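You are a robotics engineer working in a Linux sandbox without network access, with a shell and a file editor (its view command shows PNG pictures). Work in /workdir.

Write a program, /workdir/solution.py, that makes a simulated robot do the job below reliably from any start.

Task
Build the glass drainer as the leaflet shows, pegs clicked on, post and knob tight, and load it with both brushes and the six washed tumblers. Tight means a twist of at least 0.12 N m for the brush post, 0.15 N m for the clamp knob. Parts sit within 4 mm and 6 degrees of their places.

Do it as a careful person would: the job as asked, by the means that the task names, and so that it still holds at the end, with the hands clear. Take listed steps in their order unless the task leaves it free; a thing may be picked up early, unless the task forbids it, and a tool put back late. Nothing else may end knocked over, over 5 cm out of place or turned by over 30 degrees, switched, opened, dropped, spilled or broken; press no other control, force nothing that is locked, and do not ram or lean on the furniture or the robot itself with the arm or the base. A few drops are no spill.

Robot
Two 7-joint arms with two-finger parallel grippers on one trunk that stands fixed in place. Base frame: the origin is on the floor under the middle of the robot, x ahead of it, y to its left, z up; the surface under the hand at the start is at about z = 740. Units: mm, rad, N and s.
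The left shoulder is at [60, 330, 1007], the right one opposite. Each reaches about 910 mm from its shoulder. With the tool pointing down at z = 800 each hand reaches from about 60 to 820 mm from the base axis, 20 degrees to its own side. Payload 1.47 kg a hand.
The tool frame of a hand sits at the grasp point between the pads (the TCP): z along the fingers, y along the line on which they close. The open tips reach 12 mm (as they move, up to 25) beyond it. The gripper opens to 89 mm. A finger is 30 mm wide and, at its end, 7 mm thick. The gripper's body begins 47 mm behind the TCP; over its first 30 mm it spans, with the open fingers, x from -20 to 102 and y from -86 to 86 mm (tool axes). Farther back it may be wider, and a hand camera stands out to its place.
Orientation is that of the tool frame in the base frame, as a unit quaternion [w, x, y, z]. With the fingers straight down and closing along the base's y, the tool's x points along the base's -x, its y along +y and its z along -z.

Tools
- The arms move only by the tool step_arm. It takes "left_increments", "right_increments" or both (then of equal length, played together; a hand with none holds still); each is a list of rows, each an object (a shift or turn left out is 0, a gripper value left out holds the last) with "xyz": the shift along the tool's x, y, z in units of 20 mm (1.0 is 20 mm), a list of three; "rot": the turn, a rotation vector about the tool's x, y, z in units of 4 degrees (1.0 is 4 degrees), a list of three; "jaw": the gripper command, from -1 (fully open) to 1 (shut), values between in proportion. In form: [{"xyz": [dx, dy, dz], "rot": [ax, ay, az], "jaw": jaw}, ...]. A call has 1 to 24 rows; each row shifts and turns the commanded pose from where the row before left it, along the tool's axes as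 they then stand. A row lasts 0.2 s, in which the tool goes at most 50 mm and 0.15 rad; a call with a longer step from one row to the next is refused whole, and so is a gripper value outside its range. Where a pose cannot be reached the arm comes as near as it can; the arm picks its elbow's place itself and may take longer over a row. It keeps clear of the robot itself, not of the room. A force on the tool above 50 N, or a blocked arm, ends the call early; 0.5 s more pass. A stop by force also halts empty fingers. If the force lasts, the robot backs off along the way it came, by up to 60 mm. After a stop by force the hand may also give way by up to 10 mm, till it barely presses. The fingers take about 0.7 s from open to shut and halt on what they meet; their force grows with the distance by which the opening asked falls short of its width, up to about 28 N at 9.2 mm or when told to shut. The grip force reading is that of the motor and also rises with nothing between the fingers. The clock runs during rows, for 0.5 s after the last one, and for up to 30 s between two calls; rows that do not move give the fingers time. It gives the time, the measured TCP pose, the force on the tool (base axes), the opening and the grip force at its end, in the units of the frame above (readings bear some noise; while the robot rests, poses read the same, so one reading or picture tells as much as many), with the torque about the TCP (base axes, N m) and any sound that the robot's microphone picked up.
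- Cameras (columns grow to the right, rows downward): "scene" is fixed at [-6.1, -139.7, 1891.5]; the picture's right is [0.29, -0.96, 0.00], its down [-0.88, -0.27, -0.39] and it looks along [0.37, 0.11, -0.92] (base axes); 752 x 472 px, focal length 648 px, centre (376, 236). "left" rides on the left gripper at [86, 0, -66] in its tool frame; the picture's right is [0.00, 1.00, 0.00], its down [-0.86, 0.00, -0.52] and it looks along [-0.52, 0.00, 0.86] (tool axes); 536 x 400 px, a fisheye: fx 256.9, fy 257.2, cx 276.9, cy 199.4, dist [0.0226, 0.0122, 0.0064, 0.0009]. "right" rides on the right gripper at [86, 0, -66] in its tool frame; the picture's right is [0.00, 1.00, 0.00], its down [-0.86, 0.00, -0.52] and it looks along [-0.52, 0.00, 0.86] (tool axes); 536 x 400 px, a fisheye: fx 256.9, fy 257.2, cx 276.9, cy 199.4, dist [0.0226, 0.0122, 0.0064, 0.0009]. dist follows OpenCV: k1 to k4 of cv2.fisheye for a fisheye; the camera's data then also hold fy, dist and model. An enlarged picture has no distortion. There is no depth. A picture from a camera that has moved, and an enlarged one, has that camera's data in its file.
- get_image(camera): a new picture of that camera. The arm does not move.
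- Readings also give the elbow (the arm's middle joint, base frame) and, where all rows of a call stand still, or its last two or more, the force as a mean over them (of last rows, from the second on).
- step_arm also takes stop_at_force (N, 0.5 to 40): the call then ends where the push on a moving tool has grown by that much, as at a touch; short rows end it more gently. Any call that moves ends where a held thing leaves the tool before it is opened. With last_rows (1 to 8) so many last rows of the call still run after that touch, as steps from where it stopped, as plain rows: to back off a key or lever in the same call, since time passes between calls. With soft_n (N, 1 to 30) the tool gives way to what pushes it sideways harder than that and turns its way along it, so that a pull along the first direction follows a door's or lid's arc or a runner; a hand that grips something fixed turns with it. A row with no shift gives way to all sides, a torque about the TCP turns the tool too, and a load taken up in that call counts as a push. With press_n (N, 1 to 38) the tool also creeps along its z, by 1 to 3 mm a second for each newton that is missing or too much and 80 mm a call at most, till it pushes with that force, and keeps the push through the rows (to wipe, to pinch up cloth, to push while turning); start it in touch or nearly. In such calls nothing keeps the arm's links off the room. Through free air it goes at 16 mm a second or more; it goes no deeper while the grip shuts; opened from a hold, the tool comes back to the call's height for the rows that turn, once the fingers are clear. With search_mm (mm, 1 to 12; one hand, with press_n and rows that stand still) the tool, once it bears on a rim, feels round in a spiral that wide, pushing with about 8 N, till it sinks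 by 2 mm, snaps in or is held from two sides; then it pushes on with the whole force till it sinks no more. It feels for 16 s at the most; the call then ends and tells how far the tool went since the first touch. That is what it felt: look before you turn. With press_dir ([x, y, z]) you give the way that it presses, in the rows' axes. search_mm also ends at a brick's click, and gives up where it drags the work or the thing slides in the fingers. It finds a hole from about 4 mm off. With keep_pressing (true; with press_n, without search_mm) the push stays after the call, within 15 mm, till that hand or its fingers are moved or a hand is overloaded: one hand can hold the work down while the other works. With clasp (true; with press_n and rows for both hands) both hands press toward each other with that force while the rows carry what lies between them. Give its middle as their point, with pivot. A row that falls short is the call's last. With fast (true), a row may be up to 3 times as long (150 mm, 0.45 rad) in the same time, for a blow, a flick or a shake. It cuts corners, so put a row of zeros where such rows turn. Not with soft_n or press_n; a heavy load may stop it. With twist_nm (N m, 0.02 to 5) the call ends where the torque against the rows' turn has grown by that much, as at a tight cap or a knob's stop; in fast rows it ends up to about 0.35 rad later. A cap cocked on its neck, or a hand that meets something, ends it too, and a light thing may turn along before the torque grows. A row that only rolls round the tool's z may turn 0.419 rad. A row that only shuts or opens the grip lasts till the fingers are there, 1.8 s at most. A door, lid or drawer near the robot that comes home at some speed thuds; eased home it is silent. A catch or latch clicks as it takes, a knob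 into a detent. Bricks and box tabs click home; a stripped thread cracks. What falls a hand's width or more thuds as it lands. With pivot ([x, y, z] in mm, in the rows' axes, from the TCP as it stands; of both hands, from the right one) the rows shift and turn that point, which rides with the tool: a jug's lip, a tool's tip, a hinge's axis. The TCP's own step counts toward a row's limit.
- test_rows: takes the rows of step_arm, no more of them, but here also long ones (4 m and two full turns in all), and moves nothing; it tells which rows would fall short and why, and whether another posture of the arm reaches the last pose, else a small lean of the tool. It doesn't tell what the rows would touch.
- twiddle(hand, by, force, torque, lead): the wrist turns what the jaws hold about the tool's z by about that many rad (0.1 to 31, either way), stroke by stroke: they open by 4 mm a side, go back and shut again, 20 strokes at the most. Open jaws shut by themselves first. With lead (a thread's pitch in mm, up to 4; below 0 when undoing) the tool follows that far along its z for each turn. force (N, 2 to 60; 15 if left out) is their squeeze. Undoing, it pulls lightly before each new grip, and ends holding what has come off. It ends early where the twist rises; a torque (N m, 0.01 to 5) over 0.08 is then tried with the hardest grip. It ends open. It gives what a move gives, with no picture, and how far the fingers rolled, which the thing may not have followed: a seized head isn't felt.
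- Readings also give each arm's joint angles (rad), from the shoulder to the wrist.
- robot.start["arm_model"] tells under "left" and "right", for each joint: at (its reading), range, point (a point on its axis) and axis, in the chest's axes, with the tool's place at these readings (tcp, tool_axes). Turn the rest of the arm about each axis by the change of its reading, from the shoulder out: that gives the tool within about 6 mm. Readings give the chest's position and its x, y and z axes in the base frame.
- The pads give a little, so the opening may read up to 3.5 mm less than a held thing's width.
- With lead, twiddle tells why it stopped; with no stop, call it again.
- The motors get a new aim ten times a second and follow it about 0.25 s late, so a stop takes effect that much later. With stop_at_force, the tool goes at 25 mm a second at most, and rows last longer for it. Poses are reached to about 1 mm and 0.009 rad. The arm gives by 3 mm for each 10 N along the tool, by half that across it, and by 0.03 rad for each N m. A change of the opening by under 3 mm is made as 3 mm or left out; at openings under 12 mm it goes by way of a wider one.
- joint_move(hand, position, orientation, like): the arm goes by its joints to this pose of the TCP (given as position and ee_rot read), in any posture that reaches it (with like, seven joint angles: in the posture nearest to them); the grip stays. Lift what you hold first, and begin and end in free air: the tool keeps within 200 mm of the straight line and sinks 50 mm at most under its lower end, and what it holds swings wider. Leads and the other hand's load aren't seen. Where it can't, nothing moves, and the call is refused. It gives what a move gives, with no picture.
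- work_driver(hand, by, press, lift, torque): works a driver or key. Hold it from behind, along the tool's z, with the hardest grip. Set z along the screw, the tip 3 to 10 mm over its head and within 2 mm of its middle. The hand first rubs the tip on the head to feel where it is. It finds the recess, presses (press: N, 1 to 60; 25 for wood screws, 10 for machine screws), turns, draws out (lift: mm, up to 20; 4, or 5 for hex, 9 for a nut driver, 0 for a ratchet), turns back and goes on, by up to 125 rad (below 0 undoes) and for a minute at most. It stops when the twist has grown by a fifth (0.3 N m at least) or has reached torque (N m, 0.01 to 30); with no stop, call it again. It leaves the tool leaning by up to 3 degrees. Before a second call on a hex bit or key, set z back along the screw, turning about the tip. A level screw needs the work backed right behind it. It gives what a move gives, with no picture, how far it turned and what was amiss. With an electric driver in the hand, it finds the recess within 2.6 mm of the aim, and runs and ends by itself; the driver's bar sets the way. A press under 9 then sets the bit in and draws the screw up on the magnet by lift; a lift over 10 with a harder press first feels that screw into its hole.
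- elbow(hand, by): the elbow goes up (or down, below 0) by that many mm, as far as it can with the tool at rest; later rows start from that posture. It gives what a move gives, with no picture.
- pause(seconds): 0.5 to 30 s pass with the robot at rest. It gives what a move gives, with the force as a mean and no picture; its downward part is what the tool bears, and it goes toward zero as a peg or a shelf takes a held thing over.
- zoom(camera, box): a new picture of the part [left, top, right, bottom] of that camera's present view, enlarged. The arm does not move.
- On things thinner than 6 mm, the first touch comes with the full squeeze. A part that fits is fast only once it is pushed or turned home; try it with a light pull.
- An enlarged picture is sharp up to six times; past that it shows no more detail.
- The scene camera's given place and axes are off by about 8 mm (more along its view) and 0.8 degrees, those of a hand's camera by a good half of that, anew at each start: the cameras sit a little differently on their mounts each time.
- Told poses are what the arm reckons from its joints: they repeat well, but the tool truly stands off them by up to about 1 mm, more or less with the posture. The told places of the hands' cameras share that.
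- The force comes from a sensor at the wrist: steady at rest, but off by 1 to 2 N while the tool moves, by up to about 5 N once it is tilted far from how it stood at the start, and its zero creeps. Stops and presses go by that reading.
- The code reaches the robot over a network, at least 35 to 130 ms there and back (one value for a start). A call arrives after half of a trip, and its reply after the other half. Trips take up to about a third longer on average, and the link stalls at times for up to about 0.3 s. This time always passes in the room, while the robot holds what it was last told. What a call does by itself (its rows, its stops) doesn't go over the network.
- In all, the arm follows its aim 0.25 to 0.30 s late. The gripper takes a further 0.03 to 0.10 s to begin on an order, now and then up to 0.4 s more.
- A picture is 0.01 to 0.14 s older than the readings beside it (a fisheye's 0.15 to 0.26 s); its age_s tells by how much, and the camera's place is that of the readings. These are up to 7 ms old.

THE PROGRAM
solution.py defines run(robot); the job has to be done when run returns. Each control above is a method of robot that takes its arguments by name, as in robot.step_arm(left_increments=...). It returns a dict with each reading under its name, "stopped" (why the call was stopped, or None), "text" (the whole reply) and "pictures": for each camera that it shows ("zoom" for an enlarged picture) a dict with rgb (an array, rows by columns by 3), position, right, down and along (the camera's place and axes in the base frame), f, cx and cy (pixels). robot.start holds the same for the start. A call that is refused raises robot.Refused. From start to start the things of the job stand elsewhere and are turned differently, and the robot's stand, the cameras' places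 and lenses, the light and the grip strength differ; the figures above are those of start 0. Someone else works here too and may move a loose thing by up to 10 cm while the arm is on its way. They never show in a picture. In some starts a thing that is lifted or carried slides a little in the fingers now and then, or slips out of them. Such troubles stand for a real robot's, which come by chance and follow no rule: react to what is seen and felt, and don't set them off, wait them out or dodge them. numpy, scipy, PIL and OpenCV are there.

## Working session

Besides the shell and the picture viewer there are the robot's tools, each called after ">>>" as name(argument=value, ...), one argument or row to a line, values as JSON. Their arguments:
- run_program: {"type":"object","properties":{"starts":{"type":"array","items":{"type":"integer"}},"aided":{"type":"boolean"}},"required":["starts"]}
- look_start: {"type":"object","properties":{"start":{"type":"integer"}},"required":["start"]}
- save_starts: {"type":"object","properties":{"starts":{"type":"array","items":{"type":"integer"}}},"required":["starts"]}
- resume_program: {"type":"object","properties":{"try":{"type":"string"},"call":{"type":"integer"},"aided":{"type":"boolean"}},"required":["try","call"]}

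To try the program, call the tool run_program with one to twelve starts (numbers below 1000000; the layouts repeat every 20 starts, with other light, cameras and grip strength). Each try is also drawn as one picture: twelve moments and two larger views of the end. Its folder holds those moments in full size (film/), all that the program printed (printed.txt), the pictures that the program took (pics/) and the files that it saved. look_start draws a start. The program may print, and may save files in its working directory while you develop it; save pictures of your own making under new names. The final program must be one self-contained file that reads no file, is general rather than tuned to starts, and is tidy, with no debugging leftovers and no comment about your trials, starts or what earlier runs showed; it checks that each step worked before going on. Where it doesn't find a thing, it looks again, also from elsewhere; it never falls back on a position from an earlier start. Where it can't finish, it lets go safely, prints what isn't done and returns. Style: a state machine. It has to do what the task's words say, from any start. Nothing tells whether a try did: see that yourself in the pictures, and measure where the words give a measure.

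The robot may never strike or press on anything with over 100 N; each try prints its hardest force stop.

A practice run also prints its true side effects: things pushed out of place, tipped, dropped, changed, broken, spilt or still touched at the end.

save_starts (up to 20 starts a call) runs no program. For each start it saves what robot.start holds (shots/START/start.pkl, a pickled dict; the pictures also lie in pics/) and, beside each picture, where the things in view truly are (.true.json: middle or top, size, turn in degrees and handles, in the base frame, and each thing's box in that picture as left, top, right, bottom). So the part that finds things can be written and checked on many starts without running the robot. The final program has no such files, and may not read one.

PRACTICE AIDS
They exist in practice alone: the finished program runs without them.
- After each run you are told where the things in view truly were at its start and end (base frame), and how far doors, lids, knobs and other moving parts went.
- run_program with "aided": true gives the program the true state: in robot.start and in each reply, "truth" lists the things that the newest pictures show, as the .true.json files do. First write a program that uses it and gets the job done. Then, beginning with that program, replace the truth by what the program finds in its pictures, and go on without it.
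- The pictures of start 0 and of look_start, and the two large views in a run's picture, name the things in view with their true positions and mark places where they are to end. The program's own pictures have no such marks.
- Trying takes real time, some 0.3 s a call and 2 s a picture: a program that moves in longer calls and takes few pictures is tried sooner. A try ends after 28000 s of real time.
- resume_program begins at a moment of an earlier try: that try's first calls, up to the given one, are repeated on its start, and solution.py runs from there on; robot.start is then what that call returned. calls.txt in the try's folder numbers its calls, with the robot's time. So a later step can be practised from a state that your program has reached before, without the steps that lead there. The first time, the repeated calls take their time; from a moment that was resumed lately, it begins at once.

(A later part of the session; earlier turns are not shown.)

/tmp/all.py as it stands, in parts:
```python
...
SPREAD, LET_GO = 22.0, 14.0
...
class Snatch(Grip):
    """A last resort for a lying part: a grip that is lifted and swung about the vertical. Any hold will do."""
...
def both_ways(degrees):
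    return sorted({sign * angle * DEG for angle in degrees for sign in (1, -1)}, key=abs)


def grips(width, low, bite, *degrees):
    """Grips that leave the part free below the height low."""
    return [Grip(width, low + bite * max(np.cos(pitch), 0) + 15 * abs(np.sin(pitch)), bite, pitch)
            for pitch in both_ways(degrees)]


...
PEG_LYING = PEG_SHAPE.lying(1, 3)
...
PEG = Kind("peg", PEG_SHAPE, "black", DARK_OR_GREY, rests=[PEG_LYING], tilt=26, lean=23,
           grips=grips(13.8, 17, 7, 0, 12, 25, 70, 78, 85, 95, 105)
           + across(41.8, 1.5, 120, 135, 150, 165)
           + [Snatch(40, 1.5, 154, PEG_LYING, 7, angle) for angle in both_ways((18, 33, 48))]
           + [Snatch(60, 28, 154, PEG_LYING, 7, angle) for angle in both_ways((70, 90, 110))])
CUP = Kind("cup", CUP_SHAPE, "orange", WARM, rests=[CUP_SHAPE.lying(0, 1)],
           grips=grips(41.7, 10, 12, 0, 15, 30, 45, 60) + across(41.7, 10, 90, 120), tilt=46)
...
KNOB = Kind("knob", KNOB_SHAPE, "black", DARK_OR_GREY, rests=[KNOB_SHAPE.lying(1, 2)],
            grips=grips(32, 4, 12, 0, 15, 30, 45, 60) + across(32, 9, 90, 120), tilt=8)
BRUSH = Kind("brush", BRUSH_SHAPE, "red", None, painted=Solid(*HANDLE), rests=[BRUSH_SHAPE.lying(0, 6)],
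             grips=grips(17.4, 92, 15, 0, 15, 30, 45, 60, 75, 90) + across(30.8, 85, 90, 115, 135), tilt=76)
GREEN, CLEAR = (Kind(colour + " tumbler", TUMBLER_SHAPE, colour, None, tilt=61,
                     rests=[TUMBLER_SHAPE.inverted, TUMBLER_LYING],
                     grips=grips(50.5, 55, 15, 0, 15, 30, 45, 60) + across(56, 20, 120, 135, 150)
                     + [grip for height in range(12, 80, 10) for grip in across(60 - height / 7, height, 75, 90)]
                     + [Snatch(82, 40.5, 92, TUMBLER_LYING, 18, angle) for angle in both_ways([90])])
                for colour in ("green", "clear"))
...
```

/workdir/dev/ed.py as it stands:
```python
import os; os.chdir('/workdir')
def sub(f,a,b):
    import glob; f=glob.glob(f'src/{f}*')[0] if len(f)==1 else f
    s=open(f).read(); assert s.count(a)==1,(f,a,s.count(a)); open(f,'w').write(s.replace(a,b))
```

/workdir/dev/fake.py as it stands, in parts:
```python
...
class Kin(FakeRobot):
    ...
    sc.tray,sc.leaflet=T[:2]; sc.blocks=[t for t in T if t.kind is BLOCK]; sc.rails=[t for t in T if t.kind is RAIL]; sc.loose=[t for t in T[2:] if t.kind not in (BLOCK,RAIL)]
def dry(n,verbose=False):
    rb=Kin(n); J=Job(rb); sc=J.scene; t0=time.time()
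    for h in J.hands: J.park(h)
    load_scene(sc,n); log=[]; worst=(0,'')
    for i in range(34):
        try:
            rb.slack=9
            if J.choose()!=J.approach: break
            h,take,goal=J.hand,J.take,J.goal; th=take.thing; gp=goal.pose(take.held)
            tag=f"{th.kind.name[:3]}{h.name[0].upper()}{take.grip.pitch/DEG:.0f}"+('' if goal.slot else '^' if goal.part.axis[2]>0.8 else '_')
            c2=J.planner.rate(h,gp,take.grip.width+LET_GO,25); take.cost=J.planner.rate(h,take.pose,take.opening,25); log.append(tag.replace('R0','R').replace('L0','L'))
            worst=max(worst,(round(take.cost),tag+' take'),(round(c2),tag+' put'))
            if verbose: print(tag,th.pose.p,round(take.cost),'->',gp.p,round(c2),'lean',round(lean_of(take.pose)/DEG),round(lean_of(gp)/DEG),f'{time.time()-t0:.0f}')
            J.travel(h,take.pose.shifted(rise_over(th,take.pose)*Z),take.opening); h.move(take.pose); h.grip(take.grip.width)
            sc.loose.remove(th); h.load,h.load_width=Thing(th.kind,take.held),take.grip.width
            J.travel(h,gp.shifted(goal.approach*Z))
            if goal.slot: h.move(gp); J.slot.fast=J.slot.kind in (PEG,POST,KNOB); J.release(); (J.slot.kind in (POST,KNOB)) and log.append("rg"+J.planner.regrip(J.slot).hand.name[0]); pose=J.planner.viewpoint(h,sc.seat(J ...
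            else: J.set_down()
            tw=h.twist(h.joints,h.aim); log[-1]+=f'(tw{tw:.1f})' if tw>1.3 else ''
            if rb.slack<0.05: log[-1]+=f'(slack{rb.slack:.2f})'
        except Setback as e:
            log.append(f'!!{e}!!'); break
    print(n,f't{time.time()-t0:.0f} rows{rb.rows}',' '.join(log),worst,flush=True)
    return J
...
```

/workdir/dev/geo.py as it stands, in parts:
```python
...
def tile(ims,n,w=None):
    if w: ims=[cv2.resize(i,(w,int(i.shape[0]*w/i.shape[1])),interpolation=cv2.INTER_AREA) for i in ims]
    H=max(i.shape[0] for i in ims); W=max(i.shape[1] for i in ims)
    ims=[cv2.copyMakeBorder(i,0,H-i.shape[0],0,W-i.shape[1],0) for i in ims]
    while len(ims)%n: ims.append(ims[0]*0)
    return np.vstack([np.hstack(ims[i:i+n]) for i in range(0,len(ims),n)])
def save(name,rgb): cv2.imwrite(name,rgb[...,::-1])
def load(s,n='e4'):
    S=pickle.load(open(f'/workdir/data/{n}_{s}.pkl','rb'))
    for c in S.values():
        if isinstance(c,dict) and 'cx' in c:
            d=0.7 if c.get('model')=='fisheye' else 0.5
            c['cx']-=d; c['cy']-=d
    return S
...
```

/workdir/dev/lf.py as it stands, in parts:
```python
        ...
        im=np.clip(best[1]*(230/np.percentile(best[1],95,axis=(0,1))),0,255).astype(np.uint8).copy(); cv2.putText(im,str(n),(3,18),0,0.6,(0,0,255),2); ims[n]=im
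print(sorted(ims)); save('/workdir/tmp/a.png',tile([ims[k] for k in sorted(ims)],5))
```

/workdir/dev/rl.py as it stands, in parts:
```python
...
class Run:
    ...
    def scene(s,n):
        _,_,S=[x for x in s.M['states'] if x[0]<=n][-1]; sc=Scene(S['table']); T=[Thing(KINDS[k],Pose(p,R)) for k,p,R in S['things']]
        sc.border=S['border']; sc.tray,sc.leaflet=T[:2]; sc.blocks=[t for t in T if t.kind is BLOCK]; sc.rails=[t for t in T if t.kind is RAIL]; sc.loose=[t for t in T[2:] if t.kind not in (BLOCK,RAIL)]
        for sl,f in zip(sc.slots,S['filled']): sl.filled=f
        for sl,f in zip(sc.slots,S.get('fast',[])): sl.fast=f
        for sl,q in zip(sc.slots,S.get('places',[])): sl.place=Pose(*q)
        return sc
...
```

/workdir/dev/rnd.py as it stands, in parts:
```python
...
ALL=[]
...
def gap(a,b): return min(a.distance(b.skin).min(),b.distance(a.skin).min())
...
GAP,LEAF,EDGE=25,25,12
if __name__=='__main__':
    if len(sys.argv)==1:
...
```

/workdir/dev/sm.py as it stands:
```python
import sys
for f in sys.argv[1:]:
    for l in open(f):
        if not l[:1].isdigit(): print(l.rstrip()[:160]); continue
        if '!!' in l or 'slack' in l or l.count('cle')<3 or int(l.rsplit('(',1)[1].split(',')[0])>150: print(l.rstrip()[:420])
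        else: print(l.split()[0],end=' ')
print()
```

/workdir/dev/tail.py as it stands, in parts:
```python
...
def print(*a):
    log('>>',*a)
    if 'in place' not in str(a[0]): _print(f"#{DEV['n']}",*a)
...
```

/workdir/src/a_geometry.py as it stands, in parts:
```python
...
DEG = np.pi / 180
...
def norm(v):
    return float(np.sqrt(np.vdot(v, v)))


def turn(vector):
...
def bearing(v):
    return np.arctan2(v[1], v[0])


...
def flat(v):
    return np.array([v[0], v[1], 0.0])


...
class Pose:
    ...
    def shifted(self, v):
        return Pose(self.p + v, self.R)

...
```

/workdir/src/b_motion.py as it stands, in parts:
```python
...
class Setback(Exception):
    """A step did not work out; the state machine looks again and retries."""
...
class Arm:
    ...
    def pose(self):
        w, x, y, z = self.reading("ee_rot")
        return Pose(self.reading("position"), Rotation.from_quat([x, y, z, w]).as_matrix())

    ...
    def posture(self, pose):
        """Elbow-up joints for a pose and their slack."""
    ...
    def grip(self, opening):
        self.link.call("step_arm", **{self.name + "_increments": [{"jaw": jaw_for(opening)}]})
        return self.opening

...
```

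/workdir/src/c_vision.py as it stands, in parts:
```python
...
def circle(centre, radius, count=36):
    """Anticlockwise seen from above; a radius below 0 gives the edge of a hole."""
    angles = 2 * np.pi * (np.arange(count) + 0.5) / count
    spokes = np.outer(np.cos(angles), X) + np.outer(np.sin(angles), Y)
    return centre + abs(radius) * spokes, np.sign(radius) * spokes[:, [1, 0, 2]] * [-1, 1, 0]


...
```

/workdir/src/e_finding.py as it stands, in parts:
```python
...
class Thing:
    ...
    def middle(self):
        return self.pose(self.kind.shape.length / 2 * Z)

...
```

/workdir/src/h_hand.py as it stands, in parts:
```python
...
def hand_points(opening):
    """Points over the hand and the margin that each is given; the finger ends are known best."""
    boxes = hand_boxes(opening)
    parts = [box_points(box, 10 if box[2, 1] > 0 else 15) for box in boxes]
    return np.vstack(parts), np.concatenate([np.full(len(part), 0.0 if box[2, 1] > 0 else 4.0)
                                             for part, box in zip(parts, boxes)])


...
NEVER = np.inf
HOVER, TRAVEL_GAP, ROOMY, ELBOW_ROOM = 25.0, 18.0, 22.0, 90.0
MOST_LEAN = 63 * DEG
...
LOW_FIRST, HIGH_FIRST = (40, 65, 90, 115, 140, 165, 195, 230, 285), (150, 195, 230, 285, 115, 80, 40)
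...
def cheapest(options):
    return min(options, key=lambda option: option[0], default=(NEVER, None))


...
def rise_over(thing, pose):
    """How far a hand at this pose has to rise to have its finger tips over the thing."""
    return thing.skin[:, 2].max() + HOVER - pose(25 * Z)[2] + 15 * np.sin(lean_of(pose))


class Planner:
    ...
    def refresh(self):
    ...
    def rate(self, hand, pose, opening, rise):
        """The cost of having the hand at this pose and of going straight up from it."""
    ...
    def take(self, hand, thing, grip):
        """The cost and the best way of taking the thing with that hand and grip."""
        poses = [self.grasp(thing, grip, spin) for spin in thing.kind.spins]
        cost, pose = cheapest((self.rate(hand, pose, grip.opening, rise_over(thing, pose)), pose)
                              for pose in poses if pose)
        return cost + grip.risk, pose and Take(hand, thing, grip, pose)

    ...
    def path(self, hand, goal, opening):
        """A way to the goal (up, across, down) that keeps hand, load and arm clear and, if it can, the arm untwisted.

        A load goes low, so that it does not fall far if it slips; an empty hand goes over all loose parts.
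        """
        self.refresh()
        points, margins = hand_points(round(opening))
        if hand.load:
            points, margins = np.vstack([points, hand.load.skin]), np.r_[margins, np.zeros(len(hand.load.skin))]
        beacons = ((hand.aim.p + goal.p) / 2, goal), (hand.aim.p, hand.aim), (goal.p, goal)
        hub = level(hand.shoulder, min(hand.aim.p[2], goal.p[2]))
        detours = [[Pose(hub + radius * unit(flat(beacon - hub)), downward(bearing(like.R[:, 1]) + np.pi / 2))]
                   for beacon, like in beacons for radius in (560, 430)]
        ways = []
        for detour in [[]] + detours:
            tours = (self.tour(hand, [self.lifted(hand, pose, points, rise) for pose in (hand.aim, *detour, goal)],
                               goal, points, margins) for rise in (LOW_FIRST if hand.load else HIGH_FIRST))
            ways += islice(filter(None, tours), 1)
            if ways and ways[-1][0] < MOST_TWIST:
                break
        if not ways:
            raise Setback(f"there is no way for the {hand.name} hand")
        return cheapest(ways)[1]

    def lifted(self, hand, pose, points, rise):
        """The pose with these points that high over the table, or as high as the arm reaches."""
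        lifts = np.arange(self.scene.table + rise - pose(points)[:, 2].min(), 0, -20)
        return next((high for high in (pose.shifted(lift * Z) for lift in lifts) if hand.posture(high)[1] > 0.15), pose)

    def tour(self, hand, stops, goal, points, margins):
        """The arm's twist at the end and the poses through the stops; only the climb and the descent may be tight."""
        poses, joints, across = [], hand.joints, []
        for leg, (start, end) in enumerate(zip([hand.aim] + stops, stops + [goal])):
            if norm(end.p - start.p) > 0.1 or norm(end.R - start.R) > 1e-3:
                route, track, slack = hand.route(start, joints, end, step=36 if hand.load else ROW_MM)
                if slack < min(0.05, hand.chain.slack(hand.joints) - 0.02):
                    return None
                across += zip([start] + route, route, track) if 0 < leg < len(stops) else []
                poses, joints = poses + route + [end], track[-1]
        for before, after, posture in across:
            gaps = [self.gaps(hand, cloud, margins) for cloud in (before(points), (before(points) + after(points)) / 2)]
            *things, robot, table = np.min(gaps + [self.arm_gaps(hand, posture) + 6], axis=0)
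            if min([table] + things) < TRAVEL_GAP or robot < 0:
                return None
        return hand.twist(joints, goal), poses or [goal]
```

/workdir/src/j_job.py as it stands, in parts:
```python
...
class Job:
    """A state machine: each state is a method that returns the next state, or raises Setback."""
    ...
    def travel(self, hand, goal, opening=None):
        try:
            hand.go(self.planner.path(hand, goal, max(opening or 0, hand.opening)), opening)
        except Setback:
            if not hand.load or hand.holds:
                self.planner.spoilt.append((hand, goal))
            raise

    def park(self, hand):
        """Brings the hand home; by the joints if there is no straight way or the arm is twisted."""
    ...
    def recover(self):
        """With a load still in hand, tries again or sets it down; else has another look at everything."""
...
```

```bash
cd /workdir/dev; python - <<'E'
s=open('fake.py').read()
s=s.replace("c2=J.planner.rate(h,gp,take.grip.width+LET_GO,25); take.cost=J.planner.rate(h,take.pose,take.opening,25)","c2=min(999,J.planner.rate(h,gp,take.grip.width+LET_GO,25)); take.cost=min(998,J.planner.rate(h,take.pose,take.opening,25))")
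s=s.replace("""            J.travel(h,gp.shifted(goal.approach*Z))
""","""            for k in range(6):
                try: J.travel(h,gp.shifted(goal.approach*Z)); break
                except Setback as e:
                    log.append('!!carry'); J.setbacks+=1
                    if STOP: raise
                    J.recover(); goal=J.goal; gp=goal.pose(take.held)
""")
s=s.replace("log.append(f'!!{e}!!'); break","log.append(f'!!{e}!!'); J.setbacks+=1\n            if STOP or J.hand.load or J.setbacks>8: break\n            for h in J.hands: J.park(h)")
s=s.replace("for i in range(34)","for i in range(44)").replace("def dry(","STOP=False\ndef dry(")
open('fake.py','w').write(s)
E
cat > p1.py <<'E'
from rnd import *
fake.load_scene=shuffled; fake.STOP=True
J=dry(int(sys.argv[1]),True); h=J.hand; P=J.planner; goal=(J.goal.pose(h.load.pose).shifted(J.goal.approach*Z) if h.load else J.take.pose.shifted(rise_over(J.take.thing,J.take.pose)*Z))
print('from',h.aim.p,h.aim.axis,bearing(h.aim.R[:,0])/DEG,'joints',h.joints,'to',goal.p,goal.axis,bearing(goal.R[:,0])/DEG,h.posture(goal))
_r=h.route
def route(start,joints,end,**k):
    o=_r(start,joints,end,**k); print('   leg',start.p,end.p,'slack %.2f'%o[2],o[1][-1]); return o
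h.route=route
try: P.path(h,goal,h.opening)
except Setback as e: print(e)
E
python p1.py 100 | head -50 | cut -c1-200
```

```text
pegR78^ [ 425.08 -506.24  760.99] 62 -> [ 408.38 -534.2   791.04] 52 lean 27 55 1
pegR0 [ 409.26 -529.22  740.05] 16 -> [537.95 105.4  792.91] 26 lean 0 0 2
pegR78^ [ 482.06 -384.28  760.99] 58 -> [ 478.38 -429.2   791.04] 41 lean 27 55 3
pegR0 [ 479.26 -424.22  740.05] 16 -> [533.28  23.49 792.91] 15 lean 0 0 3
pegR78^ [ 635.02 -355.45  760.99] 109 -> [ 618.38 -305.8   791.04] 33 lean 27 55 4
pegR0 [ 619.26 -310.78  740.05] 16 -> [528.6  -58.43 792.91] 12 lean 0 0 5
pegR78^ [ 292.51 -465.59  760.99] 63 -> [ 382.15 -519.    791.04] 46 lean 27 55 6
pegR0 [ 378.28 -522.25  740.05] 16 -> [452.09 110.3  792.91] 21 lean 0 0 6
pegR78^ [ 754.3  -349.71  760.99] 116 -> [ 624.67 -376.91  791.04] 29 lean 27 55 7
100 t11 rows691 pegR78^ pegR pegR78^ pegR pegR78^ pegR(tw1.3) pegR78^ pegR pegR78^ !!carry !!there is no way for the right hand!! (116, 'pegR78^ take')
from [ 712.59 -344.32  771.67] [ 0.46 -0.06 -0.89] 172.629489643665 joints [-0.35  0.71  0.3   1.83 -0.93  0.22 -2.31] to [ 624.67 -376.91  816.04] [-0.41 -0.71 -0.57] -120.00000000000001 (array([ 0.3
   leg [ 712.59 -344.32  771.67] [ 624.67 -376.91  831.04] slack 0.60 [ 0.57  1.15 -0.72  1.05 -0.13  1.65  2.15]
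   leg [ 624.67 -376.91  831.04] [ 624.67 -376.91  816.04] slack 0.60 [ 0.56  1.18 -0.71  1.05 -0.13  1.63  2.16]
   leg [ 712.59 -344.32  771.67] [ 624.67 -376.91  856.04] slack 0.60 [ 0.57  1.11 -0.71  1.05 -0.17  1.68  2.13]
   leg [ 624.67 -376.91  856.04] [ 624.67 -376.91  816.04] slack 0.60 [ 0.55  1.17 -0.68  1.05 -0.15  1.63  2.17]
   leg [ 712.59 -344.32  771.67] [ 624.67 -376.91  881.04] slack 0.59 [ 0.56  1.07 -0.69  1.04 -0.2   1.72  2.12]
   leg [ 624.67 -376.91  881.04] [ 624.67 -376.91  816.04] slack 0.60 [ 0.54  1.16 -0.66  1.05 -0.17  1.64  2.18]
   leg [ 712.59 -344.32  771.67] [ 624.67 -376.91  906.04] slack 0.56 [ 0.55  1.04 -0.68  1.01 -0.23  1.76  2.1 ]
   leg [ 624.67 -376.91  906.04] [ 624.67 -376.91  816.04] slack 0.58 [ 0.53  1.15 -0.63  1.05 -0.19  1.64  2.19]
   leg [ 712.59 -344.32  771.67] [ 624.67 -376.91  931.04] slack 0.53 [ 0.53  1.01 -0.66  0.98 -0.26  1.8   2.08]
   leg [ 624.67 -376.91  931.04] [ 624.67 -376.91  816.04] slack 0.55 [ 0.52  1.14 -0.61  1.05 -0.21  1.64  2.2 ]
   leg [ 712.59 -344.32  771.67] [ 624.67 -376.91  956.04] slack 0.48 [ 0.52  0.99 -0.65  0.93 -0.29  1.85  2.06]
   leg [ 624.67 -376.91  956.04] [ 624.67 -376.91  816.04] slack 0.51 [ 0.51  1.14 -0.59  1.05 -0.23  1.64  2.21]
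   leg [ 712.59 -344.32  771.67] [ 624.67 -376.91  986.04] slack 0.41 [ 0.49  0.98 -0.63  0.86 -0.33  1.92  2.03]
   leg [ 624.67 -376.91  986.04] [ 624.67 -376.91  816.04] slack 0.45 [ 0.49  1.13 -0.56  1.05 -0.25  1.65  2.22]
   leg [ 712.59 -344.32  771.67] [ 624.67 -376.91 1021.04] slack 0.27 [ 0.45  0.99 -0.61  0.72 -0.36  2.02  1.97]
   leg [ 624.67 -376.91 1021.04] [ 624.67 -376.91  816.04] slack 0.33 [ 0.48  1.12 -0.53  1.05 -0.28  1.65  2.24]
   leg [ 712.59 -344.32  771.67] [ 624.67 -376.91 1036.04] slack 0.18 [ 0.42  1.01 -0.6   0.63 -0.37  2.07  1.94]
   leg [ 624.67 -376.91 1036.04] [ 624.67 -376.91  816.04] slack 0.26 [ 0.47  1.12 -0.51  1.05 -0.29  1.65  2.24]
   leg [ 712.59 -344.32  771.67] [ 619.33 -358.14  828.66] slack 0.79 [ 0.37  0.51 -0.47  1.83  0.29  0.87  1.85]
   leg [ 619.33 -358.14  828.66] [ 624.67 -376.91  831.04] slack 0.60 [ 0.54  1.13 -0.65  1.05 -0.19  1.65  2.17]
   leg [ 624.67 -376.91  831.04] [ 624.67 -376.91  816.04] slack 0.60 [ 0.53  1.15 -0.64  1.05 -0.18  1.64  2.19]
   leg [ 712.59 -344.32  771.67] [ 619.33 -358.14  853.66] slack 0.79 [ 0.34  0.46 -0.44  1.82  0.24  0.92  1.88]
   leg [ 619.33 -358.14  853.66] [ 624.67 -376.91  856.04] slack 0.60 [ 0.52  1.08 -0.6   1.05 -0.25  1.69  2.17]
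   leg [ 624.67 -376.91  856.04] [ 624.67 -376.91  816.04] slack 0.60 [ 0.51  1.14 -0.59  1.05 -0.23  1.64  2.21]
   leg [ 712.59 -344.32  771.67] [ 619.33 -358.14  878.66] slack 0.78 [ 0.31  0.42 -0.41  1.79  0.19  0.97  1.91]
   leg [ 619.33 -358.14  878.66] [ 624.67 -376.91  881.04] slack 0.58 [ 0.49  1.03 -0.55  1.03 -0.3   1.74  2.17]
   leg [ 624.67 -376.91  881.04] [ 624.67 -376.91  816.04] slack 0.59 [ 0.48  1.12 -0.53  1.05 -0.28  1.65  2.23]
   leg [ 712.59 -344.32  771.67] [ 619.33 -358.14  903.66] slack 0.78 [ 0.27  0.38 -0.37  1.76  0.16  1.03  1.94]
   leg [ 619.33 -358.14  903.66] [ 624.67 -376.91  906.04] slack 0.56 [ 0.47  0.99 -0.51  1.01 -0.36  1.78  2.17]
   leg [ 624.67 -376.91  906.04] [ 624.67 -376.91  816.04] slack 0.57 [ 0.45  1.11 -0.47  1.04 -0.32  1.66  2.26]
   leg [ 712.59 -344.32  771.67] [ 619.33 -358.14  928.66] slack 0.78 [ 0.23  0.35 -0.33  1.72  0.12  1.09  1.96]
   leg [ 619.33 -358.14  928.66] [ 624.67 -376.91  931.04] slack 0.52 [ 0.44  0.96 -0.46  0.97 -0.41  1.84  2.15]
   leg [ 624.67 -376.91  931.04] [ 624.67 -376.91  816.04] slack 0.54 [ 0.42  1.1  -0.42  1.04 -0.36  1.67  2.28]
   leg [ 712.59 -344.32  771.67] [ 619.33 -358.14  953.66] slack 0.78 [ 0.2   0.32 -0.29  1.68  0.1   1.15  1.98]
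   leg [ 619.33 -358.14  953.66] [ 624.67 -376.91  956.04] slack 0.47 [ 0.41  0.94 -0.41  0.92 -0.45  1.89  2.14]
   leg [ 624.67 -376.91  956.04] [ 624.67 -376.91  816.04] slack 0.50 [ 0.4   1.09 -0.37  1.04 -0.4   1.68  2.29]
   leg [ 712.59 -344.32  771.67] [ 619.33 -358.14  983.66] slack 0.78 [ 0.16  0.3  -0.24  1.62  0.08  1.23  1.99]
   leg [ 619.33 -358.14  983.66] [ 624.67 -376.91  986.04] slack 0.39 [ 0.38  0.93 -0.37  0.84 -0.5   1.96  2.1 ]
   leg [ 624.67 -376.91  986.04] [ 624.67 -376.91  816.04] slack 0.43 [ 0.37  1.08 -0.32  1.04 -0.44  1.69  2.31]Traceback (most recent call last):
  File "/workdir/dev/p1.py", line 9, in <module>
    try: P.path(h,goal,h.opening)
         ~~~~~~^^^^^^^^^^^^^^^^^^
  File "/workdir/src/h_hand.py", line 404, in path
    ways += islice(filter(None, tours), 1)
  File "/workdir/src/h_hand.py", line 402, in <genexpr>
    tours = (self.tour(hand, [self.lifted(hand, pose, points, rise) for pose in (hand.aim, *detour, goal)],
             ~~~~~~~~~^^^^^^^^^^^^^^^^^^^^^^^^^^^^^^^^^^^^^^^^^^^^^^^^^^^^^^^^^^^^^^^^^^^^^^^^^^^^^^^^^^^^^
                       goal, points, margins) for rise in (LOW_FIRST if hand.load else HIGH_FIRST))
                       ^^^^^^^^^^^^^^^^^^^^^^
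  File "/workdir/src/h_hand.py", line 421, in tour
    route, track, slack = hand.route(start, joints, end, step=36 if hand.load else ROW_MM)
                          ~~~~~~~~~~^^^^^^^^^^^^^^^^^^^^^^^^^^^^^^^^^^^^^^^^^^^^^^^^^^^^^^
  File "/workdir/dev/p1.py", line 7, in route
    o=_r(start,joints,end,**k); print('   leg',start.p,end.p,'slack %.2f'%o[2],o[1][-1]); return o
                                ~~~~~^^^^^^^^^^^^^^^^^^^^^^^^^^^^^^^^^^^^^^^^^^^^^^^^^^^
BrokenPipeError: [Errno 32] Broken pipe
```

```bash
cd /workdir/dev; export OMP_NUM_THREADS=1; (timeout 570 python rnd.py 100 $(seq 108 117) $(seq 140 150) > ../tmp/r1.txt 2>&1 & timeout 570 python rnd.py $(seq 129 139) $(seq 151 161) > ../tmp/r2.txt 2>&1; wait); python sm.py ../tmp/r[12].txt
```

```text
100 t25 rows1980 pegR78^ pegR pegR78^ pegR pegR78^ pegR(tw1.3) pegR78^ pegR pegR78^ !!carry pegR pegL-120_ pegL85^ pegR cupL cupR posR rgr plaR knoL rgr bruR bruR greL greL greL cleL cleL cleL (149, 'pegL-120_ take')
108 t21 rows1924 pegR85^ pegL-12 pegR85^ pegR12 pegR85^ pegR pegR85^ pegL-12 pegR78^ pegR pegR120_ pegR85^ pegR cupR cupR posR rgr plaL-24 knoR rgr bruR bruR greL greL greL cleL cleL cleL15 (999, 'pegR85^ put')
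109 110 111 112 113 114 115 116 117 140 141 142 t27 rows2083 pegR85^ pegR pegR85^ pegR pegR85^ !!carry pegR pegL85^ pegL pegR85^ pegR pegR-120_ pegR78^ pegR(tw1.7) cupR cupR posR rgr plaL-36 knoR rgr bruR-15 bruL greL greL greL cleL cleL cleL15 (131, 'pegR85^ take')
143 144 145 146 t23 rows2092 pegR85^ pegR pegR85^ pegR pegR78^ pegR(tw1.8) pegR78^ pegR pegR-105_ pegR78^ pegR pegR135_ pegR78^ pegR cupR15 cupR posR rgl plaR knoL rgl bruL bruR greL greL greL cleL cleL cleL (172, 'pegR78^ take')
147 148 149 150 129 t20 rows1110 pegR78^ pegL pegR85^ pegR pegR-135_ pegR78^ pegR pegR120_ pegR78^ pegL pegR-105_ pegR78^ pegR !!no peg is to be had!! !!no peg is to be had!! !!no peg is to be had!! !!no peg is to be had!! !!no peg is to be had!! !!no peg is to be had!! !!no peg is to be had!! !!no peg is to be had!! !!no peg is to be had!! (998, 'pegR85^ take')
130 131 132 t36 rows1195 pegR78^ pegR pegR78^ pegR pegR78^ pegR pegR78^ pegR pegR105_ pegR78^ pegR pegR154_ pegR85^ pegR cupR-15 cupR15 !!there is no way for the right hand!! cupR15 !!there is no way for the right hand!! cupR15 !!there is no way for the right hand!! cupR15 !!there is no way for the right hand!! cupR15 !!there is no way for the right hand!! cupR15 !!there is no way for the right hand!! cupR15 !!there is no wa
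133 134 135 136 137 138 139 t17 rows1002 pegR78^ pegL pegR78^ pegL pegR85^ pegR12 pegR78^ pegL pegR78^ pegR !!no peg is to be had!! !!no peg is to be had!! !!no peg is to be had!! !!no peg is to be had!! !!no peg is to be had!! !!no peg is to be had!! !!no peg is to be had!! !!no peg is to be had!! !!no peg is to be had!! (85, 'pegR78^ take')
151 152 153 154 155 156 157 t29 rows530 pegR85^ pegR pegR85^ pegR pegR78^ pegR pegR78^ !!there is no way for the right hand!! pegR78^ !!there is no way for the right hand!! pegR78^ !!there is no way for the right hand!! pegR78^ !!there is no way for the right hand!! pegR78^ !!there is no way for the right hand!! pegR78^ !!there is no way for the right hand!! pegR78^ !!there is no way for the right hand!! pegR78^ !!there is no way for the ri
158 t52 rows2328 pegR78^ pegR pegR-120_ pegR78^ pegR pegR-120_ pegR85^ pegR pegR-120_ pegR78^ pegR pegR120_ pegR78^ pegR pegR120_ pegR78^ pegR cupL cupR15 !!carry !!carry !!carry !!carry !!carry !!carry(tw2.8)(slack-1.82) cupL(slack-1.81) posL rgl plaL-24 knoL rgl bruL bruR greL greL greL cleL cleL cleL (64, 'pegR78^ take')
159 160 161 
```

```bash
cd /workdir/dev; cat > p1.py <<'E'
from rnd import *
def draw(J,name,extra=()):
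    sc=J.scene; im=np.full((760,1150,3),40,np.uint8); P=lambda p:(int(575-p[1]*0.8),int(840-p[0]*0.8))
    cv2.polylines(im,[np.array([P(p) for p in sc.border])],True,(200,150,90),1)
    for t in sc.things:
        col={'peg':(255,255,255),'cup':(255,140,0),'brush':(255,0,0),'green tumbler':(0,255,0),'clear tumbler':(150,200,255),'leaflet':(255,255,0)}.get(t.kind.name,(160,160,160))
        for p in t.skin: cv2.circle(im,P(p),1,col,-1)
    for h in J.hands: cv2.circle(im,P(h.shoulder),8,(255,0,255),2)
    for pose,op in extra:
        for p in pose(hand_points(round(op))[0]): cv2.circle(im,P(p),0,(0,255,255),-1)
    cv2.putText(im,name,(10,30),0,1,(255,255,255),2); return cv2.resize(im,None,fx=0.7,fy=0.7,interpolation=cv2.INTER_AREA)
if __name__=='__main__':
  fake.load_scene=shuffled; fake.STOP=True; ims=[]
  for n in sys.argv[1:]:
    J=dry(int(n)); h=J.hand; P=J.planner; ex=[]
    if h.load or J.take.thing in J.scene.loose and J.take.thing.kind is J.slot.kind:
        goal=(J.goal.pose(h.load.pose).shifted(J.goal.approach*Z) if h.load else J.take.pose.shifted(rise_over(J.take.thing,J.take.pose)*Z)); ex=[(h.aim,h.opening),(goal,J.take.opening)]
        print('  from',h.aim.p,h.aim.axis,round(bearing(h.aim.R[:,0])/DEG),'joints',h.joints,'\n  to',goal.p,goal.axis,round(bearing(goal.R[:,0])/DEG),h.posture(goal))
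        pts=hand_points(round(h.opening))[0]
        print('  lifts from',[round(P.lifted(h,h.aim,pts,r).p[2]) for r in LOW_FIRST],'to',[round(P.lifted(h,goal,pts,r).p[2]) for r in LOW_FIRST])
    print('  left',[(t.pose.p.round(),round(bearing(t.pose.axis)/DEG)) for t in J.scene.loose if t.kind is J.slot.kind])
    ims.append(draw(J,n,ex))
  save('/workdir/tmp/a.png',tile(ims,2))
E
rm -f ../tmp/*.png; python p1.py 129 139 132 157 158 142 2>&1 | cut -c1-260
```

```text
129 t14 rows1090 pegR78^ pegL pegR85^ pegR pegR-135_ pegR78^ pegR pegR120_ pegR78^ pegL pegR-105_ pegR78^ pegR !!no peg is to be had!! (998, 'pegR85^ take')
  left [(array([ 953., -243.,  761.]), 159)]
139 t10 rows981 pegR78^ pegL pegR78^ pegL pegR85^ pegR12 pegR78^ pegL pegR78^ pegR !!no peg is to be had!! (85, 'pegR78^ take')
  left [(array([ 944., -183.,  761.]), -127)]
132 t14 rows1195 pegR78^ pegR pegR78^ pegR pegR78^ pegR pegR78^ pegR pegR105_ pegR78^ pegR pegR154_ pegR85^ pegR cupR-15 cupR15 !!there is no way for the right hand!! (83, 'pegR154_ take')
  from [ 490. -670. 1040.] [ 0.  0. -1.] -40 joints [-0.8   0.24  0.16  1.53 -0.04  1.37  0.05] 
  to [ 791.49 -266.89  813.78] [ 0.16  0.2  -0.97] 51 (array([-0.02,  1.  ,  0.1 ,  1.03,  0.14,  0.95, -0.93]), np.float64(0.5758848627956226))
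  lifts from [1040, 1040, 1040, 1040, 1040, 1040, 1040, 1040, 1040] to [814, 821, 846, 871, 896, 921, 951, 966, 961]
  left [(array([ 793., -265.,  740.]), 166)]
157 t7 rows510 pegR85^ pegR pegR85^ pegR pegR78^ pegR pegR78^ !!there is no way for the right hand!! (113, 'pegR78^ take')
  from [496.16 -86.85 962.75] [-0.    0.17 -0.98] 91 joints [-0.42  0.08  0.89  2.02  0.12  1.   -1.18] 
  to [ 822.38 -377.13  833.94] [ 0.46  0.04 -0.89] -175 (array([-0.11,  0.88,  0.05,  1.31,  0.08,  0.48,  2.91]), np.float64(0.1428361848586368))
  lifts from [963, 963, 963, 963, 963, 963, 963, 984, 1039] to [834, 834, 834, 834, 834, 834, 834, 834, 834]
  left [(array([ 864., -374.,  760.]), -175), (array([ 586., -167.,  760.]), -14), (array([ 700., -445.,  760.]), -46)]
158 t32 rows1416 pegR78^ pegR pegR-120_ pegR78^ pegR pegR-120_ pegR85^ pegR pegR-120_ pegR78^ pegR pegR120_ pegR78^ pegR pegR120_ pegR78^ pegR cupL cupR15 !!carry !!there is no way for the right hand!! (64, 'pegR78^ take')
  from [ 818.95 -288.28  776.93] [ 0.2   0.16 -0.97] 38 joints [-0.09  1.19  0.25  0.82 -0.08  0.94 -0.65] 
  to [506.27 230.62 816.73] [ 0.18  0.19 -0.97] 47 (array([ 0.91,  0.84, -0.01,  1.33, -0.02,  0.71,  0.1 ]), np.float64(0.8816313928949515))
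  lifts from [807, 832, 857, 882, 887, 892, 902, 897, 892] to [817, 832, 857, 882, 907, 932, 962, 997, 1052]
  left []
142 t9 rows407 pegR85^ pegR pegR85^ pegR pegR85^ !!carry !!there is no way for the right hand!! (104, 'pegR85^ take')
  from [ 670.43 -316.43  771.5 ] [ 0.35 -0.04 -0.94] 174 joints [-0.32  0.62  0.32  1.95 -0.7   0.31 -2.47] 
  to [ 621.61 -359.14  812.7 ] [-0.15  0.87 -0.47] 100 (array([-0.58,  0.99,  0.29,  1.28,  0.64,  1.56, -2.32]), np.float64(0.731341094867628))
  lifts from [771, 771, 771, 771, 771, 771, 771, 771, 771] to [813, 831, 856, 881, 906, 931, 961, 996, 1051]
  left [(array([ 386., -428.,  761.]), 166), (array([ 556., -201.,  761.]), -143), (array([ 640., -159.,  761.]), -164)]
```

View /workdir/tmp/a.png

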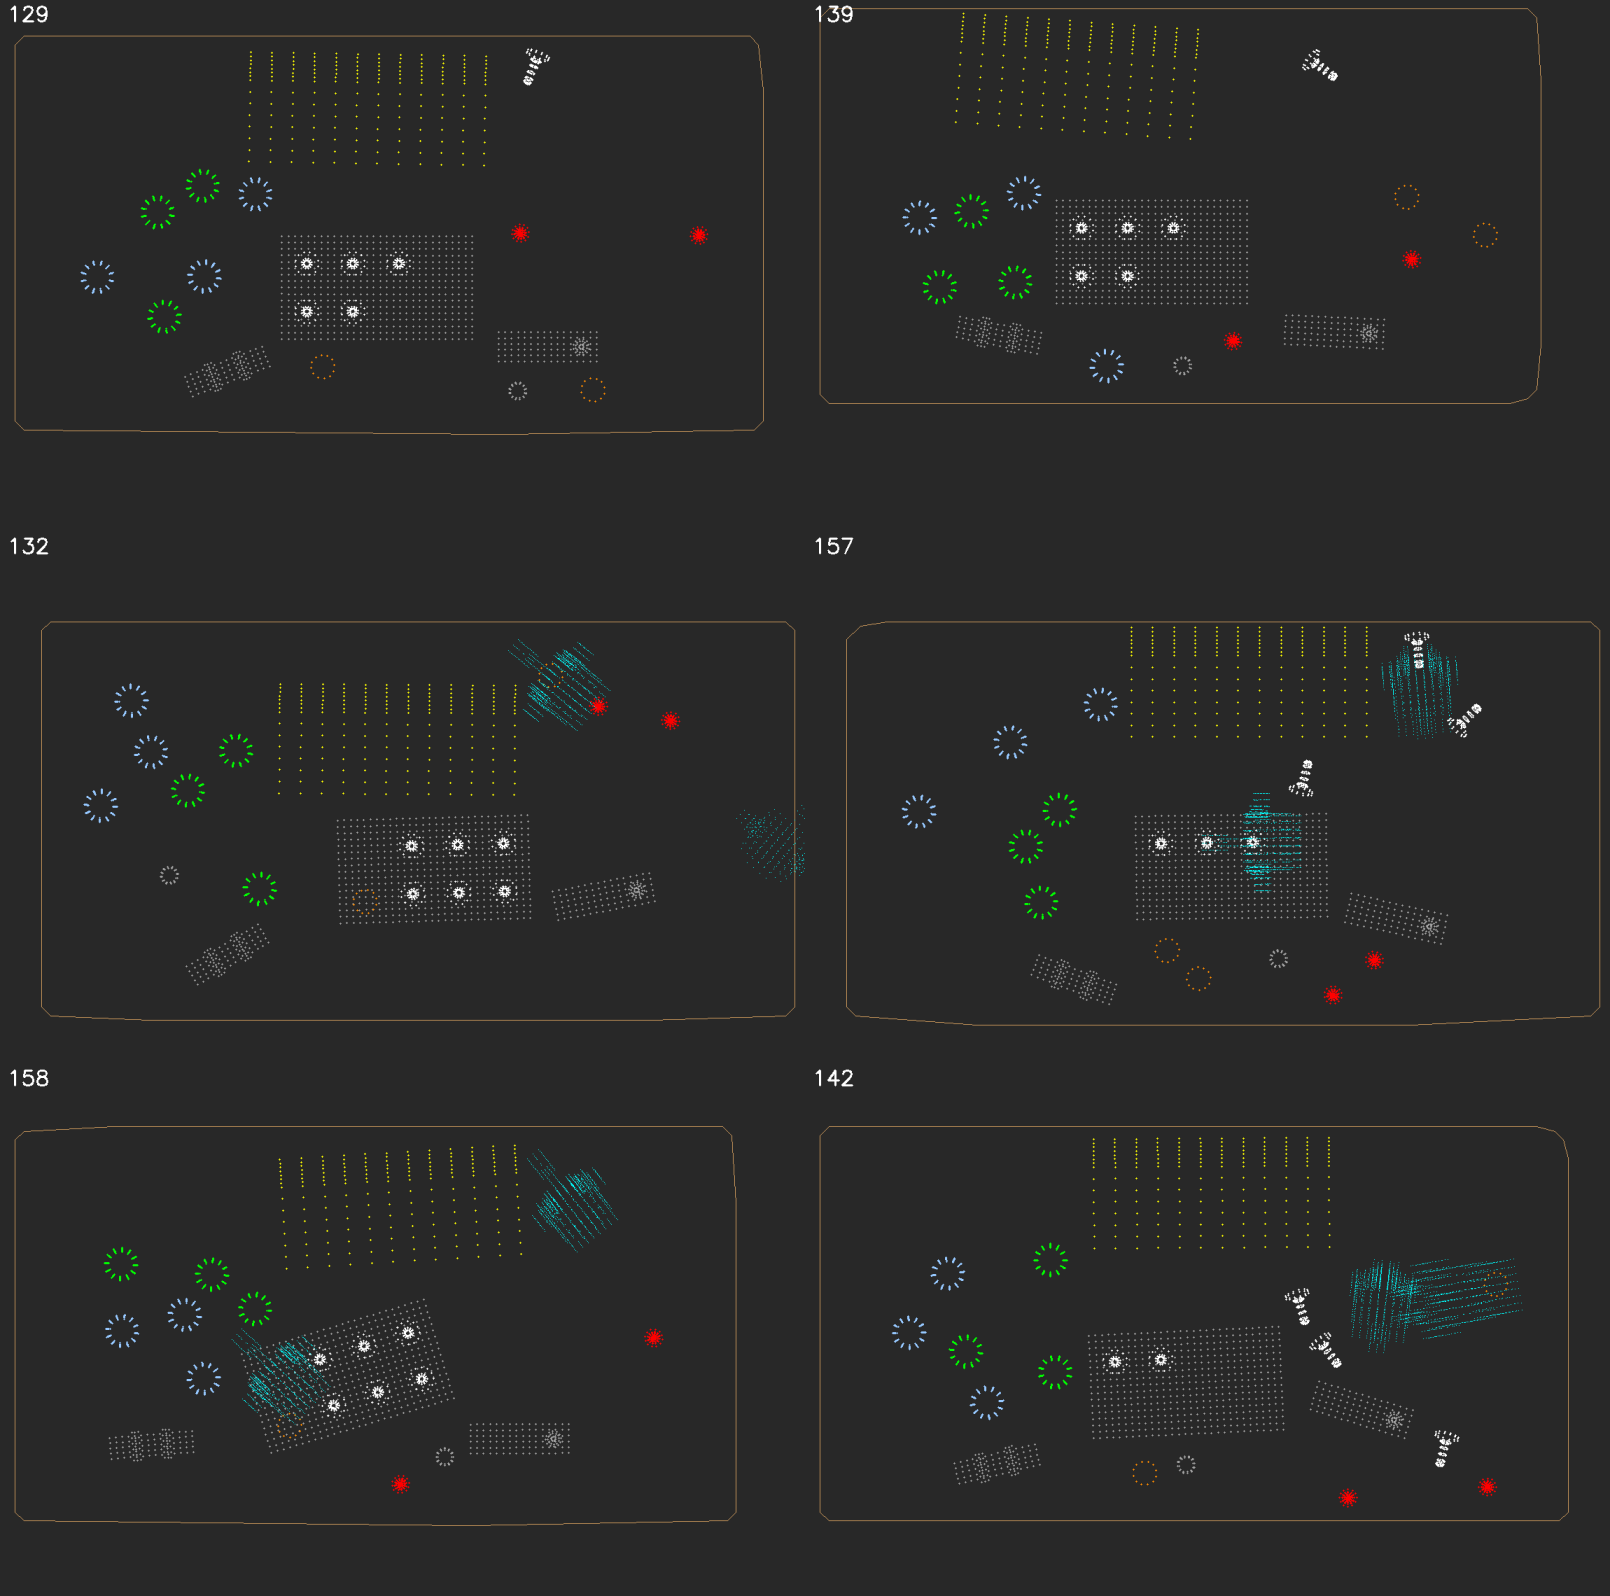

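```bash
cd /workdir/dev; python - <<'E'
from rnd import *
S=np.array([[60,330],[60,-330]])
D=sorted([(round(np.linalg.norm(S-t.middle[:2],axis=1).min()),n,t.kind.name,t.middle[:2].round().tolist()) for n,s in enumerate(ALL) for t in s.loose])[::-1]
print(D[:14])
print(Kin(0).A['left'].chain.low,Kin(0).A['left'].chain.high)
for k in (CUP,BRUSH,KNOB,GREEN,CLEAR,PEG): print(k.name,np.percentile([np.linalg.norm(S-t.middle[:2],axis=1).min() for s in ALL for t in s.loose if t.kind is k],[0,5,50,90,95,100]).round(), np.sort([gap(t,s.leaflet) for s in ALL for t in s.loose if t.kind is k])[:5].round())
E
```

```text
[(881, 15, 'peg', [934.0, -221.0]), (815, 19, 'peg', [824.0, -44.0]), (776, 19, 'peg', [810.0, -132.0]), (769, 13, 'peg', [827.0, -384.0]), (761, 13, 'peg', [758.0, -28.0]), (761, 8, 'peg', [747.0, -2.0]), (752, 11, 'peg', [774.0, -96.0]), (747, 10, 'peg', [800.0, -233.0]), (744, 15, 'peg', [800.0, -409.0]), (742, 7, 'peg', [792.0, -211.0]), (738, 10, 'peg', [793.0, -420.0]), (737, 5, 'peg', [762.0, -105.0]), (737, 5, 'cup', [794.0, -268.0]), (731, 9, 'peg', [786.0, -248.0])]
[-3.05 -2.02 -3.05 -0.05 -3.05 -1.66 -3.05] [3.05 2.06 3.05 3.16 3.05 3.11 3.05]
cup [225. 240. 382. 617. 629. 737.] [ 37.  44. 100. 103. 107.]
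brush [212. 219. 476. 605. 633. 686.] [ 49.  69. 122. 130. 130.]
knob [210. 246. 375. 453. 496. 567.] [ 36. 130. 130. 130. 130.]
green tumbler [331. 347. 486. 644. 663. 722.] [30. 33. 33. 34. 37.]
clear tumbler [322. 361. 544. 659. 676. 703.] [36. 47. 54. 55. 59.]
peg [193. 222. 521. 732. 752. 881.] [21. 25. 26. 37. 37.]
```

```bash
cd /workdir/dev; cat > p2.py <<'E'
from rnd import *
rb=Kin(15); J=Job(rb); sc=J.scene
for h in J.hands: J.park(h)
_load=fake.load_scene; _load(sc,15); sc.loose=[]; sc.leaflet.pose=sc.leaflet.pose.shifted(400*Y); P=J.planner; h=J.hands[1]
for r in (780,820,850,870,890,910,930):
    out=[]
    for yaw in range(0,360,15):
        t=Thing(PEG,Pose(R=turn(yaw*DEG*Z))@PEG_LYING); t.pose=t.pose.shifted(np.array([60+r,-330,sc.table])-flat(t.middle)); sc.loose=[t]; P.refresh()
        o=sorted([(P.take(h,t,g)[0],i) for i,g in enumerate(PEG.grips)]); g=PEG.grips[o[0][1]]
        out.append('   . ' if o[0][0]==NEVER else '%4s '%(('S%d'%g.width) if isinstance(g,Snatch) else '%d'%(g.pitch/DEG)))
    print(r,''.join(out))
print('   ',''.join('%4d '%y for y in range(0,360,15)))
E
python p2.py
```

```text
780  119  119  119  135  119 -119   95  -95  -95  -95  -78  -85  -85  -85  -78  -95  -95  -95   95 -119  119  135  119  119 
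820  135  135  135  135  135  S60  S60  S60  S60  S60  -78  -78  -78  -78  -78  S60  S60  S60  S60  S60  135  135  135  135 
850  135  135  150  135  S40  S40  S60  S60  S60  S60    .    .    .    .    .  S60  S60  S60  S60  S40  S40  135  150  135 
870  150  150  165  S40  S40  S60  S60  S60  S60  S60    .    .    .    .    .  S60  S60  S60  S60  S60  S40  S40  165  150 
890  150  150  165  S40  S40  S60  S60    .    .    .    .    .    .    .    .    .    .    .  S60  S60  S40  S40  165  150 
910  165    .    .    .    .    .    .    .    .    .    .    .    .    .    .    .    .    .    .    .    .    .    .    . 
930    .    .    .    .    .    .    .    .    .    .    .    .    .    .    .    .    .    .    .    .    .    .    .    . 
       0   15   30   45   60   75   90  105  120  135  150  165  180  195  210  225  240  255  270  285  300  315  330  345 
```

```bash
cd /workdir/dev; cp -r ../src ../src_bak_0400; python - <<'E'
from ed import sub
sub('d','''           + [Snatch(60, 28, 154, PEG_LYING, 7, angle) for angle in both_ways((70, 90, 110))])''','''           + [Snatch(60, 28, 154, PEG_LYING, 7, angle) for angle in both_ways((70, 90, 110))]
           + [Snatch(width, 36, 154, PEG_LYING, 7, angle * DEG) for width, angle in ((26, -150), (14, 180), (26, 150))])''')
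sub('h','''    def path(self, hand, goal, opening):
''','''    def path(self, hand, goal, opening, gap=TRAVEL_GAP):
''')
sub('h','''                               goal, points, margins) for rise in (LOW_FIRST if hand.load else HIGH_FIRST))''','''                               goal, points, margins + gap - TRAVEL_GAP)
                     for rise in (LOW_FIRST if hand.load else HIGH_FIRST))''')
E
python - <<'E'
from ed import sub
sub('h','''                               goal, points, margins + gap - TRAVEL_GAP)
                     for rise in (LOW_FIRST if hand.load else HIGH_FIRST))''','''                               goal, points, margins, gap) for rise in (LOW_FIRST if hand.load else HIGH_FIRST))''')
sub('h','''        if not ways:
            raise Setback(f"there is no way for the {hand.name} hand")
        return cheapest(ways)[1]
''','''        if not ways and gap < LEAST_GAP:
            raise Setback(f"there is no way for the {hand.name} hand")
        return cheapest(ways)[1] if ways else self.path(hand, goal, opening, gap / 2)
''')
sub('h','''        A load goes low, so that it does not fall far if it slips; an empty hand goes over all loose parts.
''','''        A load goes low, so that it does not fall far if it slips; an empty hand goes over all loose parts.
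        Where no way leaves the gap (mm) to everything, a narrower one has to do.
''')
sub('h','''HOVER, TRAVEL_GAP, ROOMY, ELBOW_ROOM = 25.0, 18.0, 22.0, 90.0''','''HOVER, TRAVEL_GAP, LEAST_GAP, ROOMY, ELBOW_ROOM = 25.0, 18.0, 5.0, 22.0, 90.0''')
sub('h','''    def tour(self, hand, stops, goal, points, margins):''','''    def tour(self, hand, stops, goal, points, margins, gap):''')
sub('h','''            if min([table] + things) < TRAVEL_GAP or robot < 0:''','''            if min([table] + things) < gap or robot < 0:''')
sub('h','''        return next((high for high in (pose.shifted(lift * Z) for lift in lifts) if hand.posture(high)[1] > 0.15), pose)
''','''        highs, slack = (pose.shifted(lift * Z) for lift in lifts), np.clip(hand.posture(pose)[1] - 0.04, 0.06, 0.15)
        return next((high for high in highs if hand.posture(high)[1] > slack), pose)
''')
E
python p2.py; export OMP_NUM_THREADS=1; (timeout 400 python rnd.py 100 129 132 > ../tmp/r1.txt 2>&1 & timeout 400 python rnd.py 139 142 157 158 > ../tmp/r2.txt 2>&1; wait); cat ../tmp/r[12].txt | cut -c1-300
```

```text
780  119  119  119  135  119 -119   95  -95  -95  -95  -78  -85  -85  -85  -78  -95  -95  -95   95 -119  119  135  119  119 
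820  135  135  135  135  135  S60  S60  S60  S60  S60  -78  -78  -78  -78  -78  S60  S60  S60  S60  S60  135  135  135  135 
850  135  135  150  135  S40  S40  S60  S60  S60  S60  S14  S14  S14  S14  S14  S60  S60  S60  S60  S40  S40  135  150  135 
870  150  150  165  S40  S40  S60  S60  S60  S60  S60  S26  S14  S14  S14  S26  S60  S60  S60  S60  S60  S40  S40  165  150 
890  150  150  165  S40  S40  S60  S60    .    .    .    .    .  S14    .    .    .    .    .  S60  S60  S40  S40  165  150 
910  165    .    .    .    .    .    .    .    .    .    .    .    .    .    .    .    .    .    .    .    .    .    .    . 
930    .    .    .    .    .    .    .    .    .    .    .    .    .    .    .    .    .    .    .    .    .    .    .    . 
       0   15   30   45   60   75   90  105  120  135  150  165  180  195  210  225  240  255  270  285  300  315  330  345 
100 t30 rows1998 pegR78^ pegR pegR78^ pegR pegR78^ pegR(tw1.3) pegR78^ pegR pegR78^ pegR pegL-120_ pegL85^ pegR cupL cupR posR rgr plaR knoL rgr bruR bruR greL greL greL cleL cleL cleL (149, 'pegL-120_ take')
129 t22 rows1110 pegR78^ pegL pegR85^ pegR pegR-135_ pegR78^ pegR pegR120_ pegR78^ pegL pegR-105_ pegR78^ pegR !!no peg is to be had!! !!no peg is to be had!! !!no peg is to be had!! !!no peg is to be had!! !!no peg is to be had!! !!no peg is to be had!! !!no peg is to be had!! !!no peg is to be had
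132 t35 rows2162 pegR78^ pegR pegR78^ pegR pegR78^ pegR pegR78^ pegR pegR105_ pegR78^ pegR pegR154_ pegR85^ pegR cupR-15 cupR15 posR rgl plaL-24 knoL rgl bruR bruR greL greL greL cleL cleL cleL-15 (83, 'pegR154_ take')
139 t27 rows2037 pegR78^ pegL pegR78^ pegL pegR85^ pegR12 pegR78^ pegL pegR78^ pegR pegR154_ pegR78^ pegR cupR cupR posR rgr plaL-36 knoR rgr bruR bruR15 greL greL greL cleL cleL cleL (139, 'pegR154_ take')
142 t29 rows2072 pegR85^ pegR pegR85^ pegR pegR85^ pegR pegL85^ pegL pegR85^ pegR pegR-120_ pegR78^ pegR cupR cupR posR rgr plaL-36 knoR rgr bruR-15 bruL greL greL greL cleL cleL cleL15 (131, 'pegR85^ take')
157 t36 rows1949 pegR85^ pegR pegR85^ pegR pegR78^ pegR pegR78^ pegR pegR120_ pegR78^ pegR pegR120_ pegR85^ pegR cupR cupR posR rgr plaR knoR rgr bruR-15 bruR-30 greL greL greL cleL cleL cleL-15 (113, 'pegR78^ take')
158 t37 rows2244 pegR78^ pegR pegR-120_ pegR78^ pegR pegR-120_ pegR85^ pegR pegR-120_ pegR78^ pegR pegR120_ pegR78^ pegR pegR120_ pegR78^ pegR cupL cupR15 posL rgl plaL-24 knoL rgl bruL bruR greL greL greL cleL cleL cleL (64, 'pegR78^ take')
```

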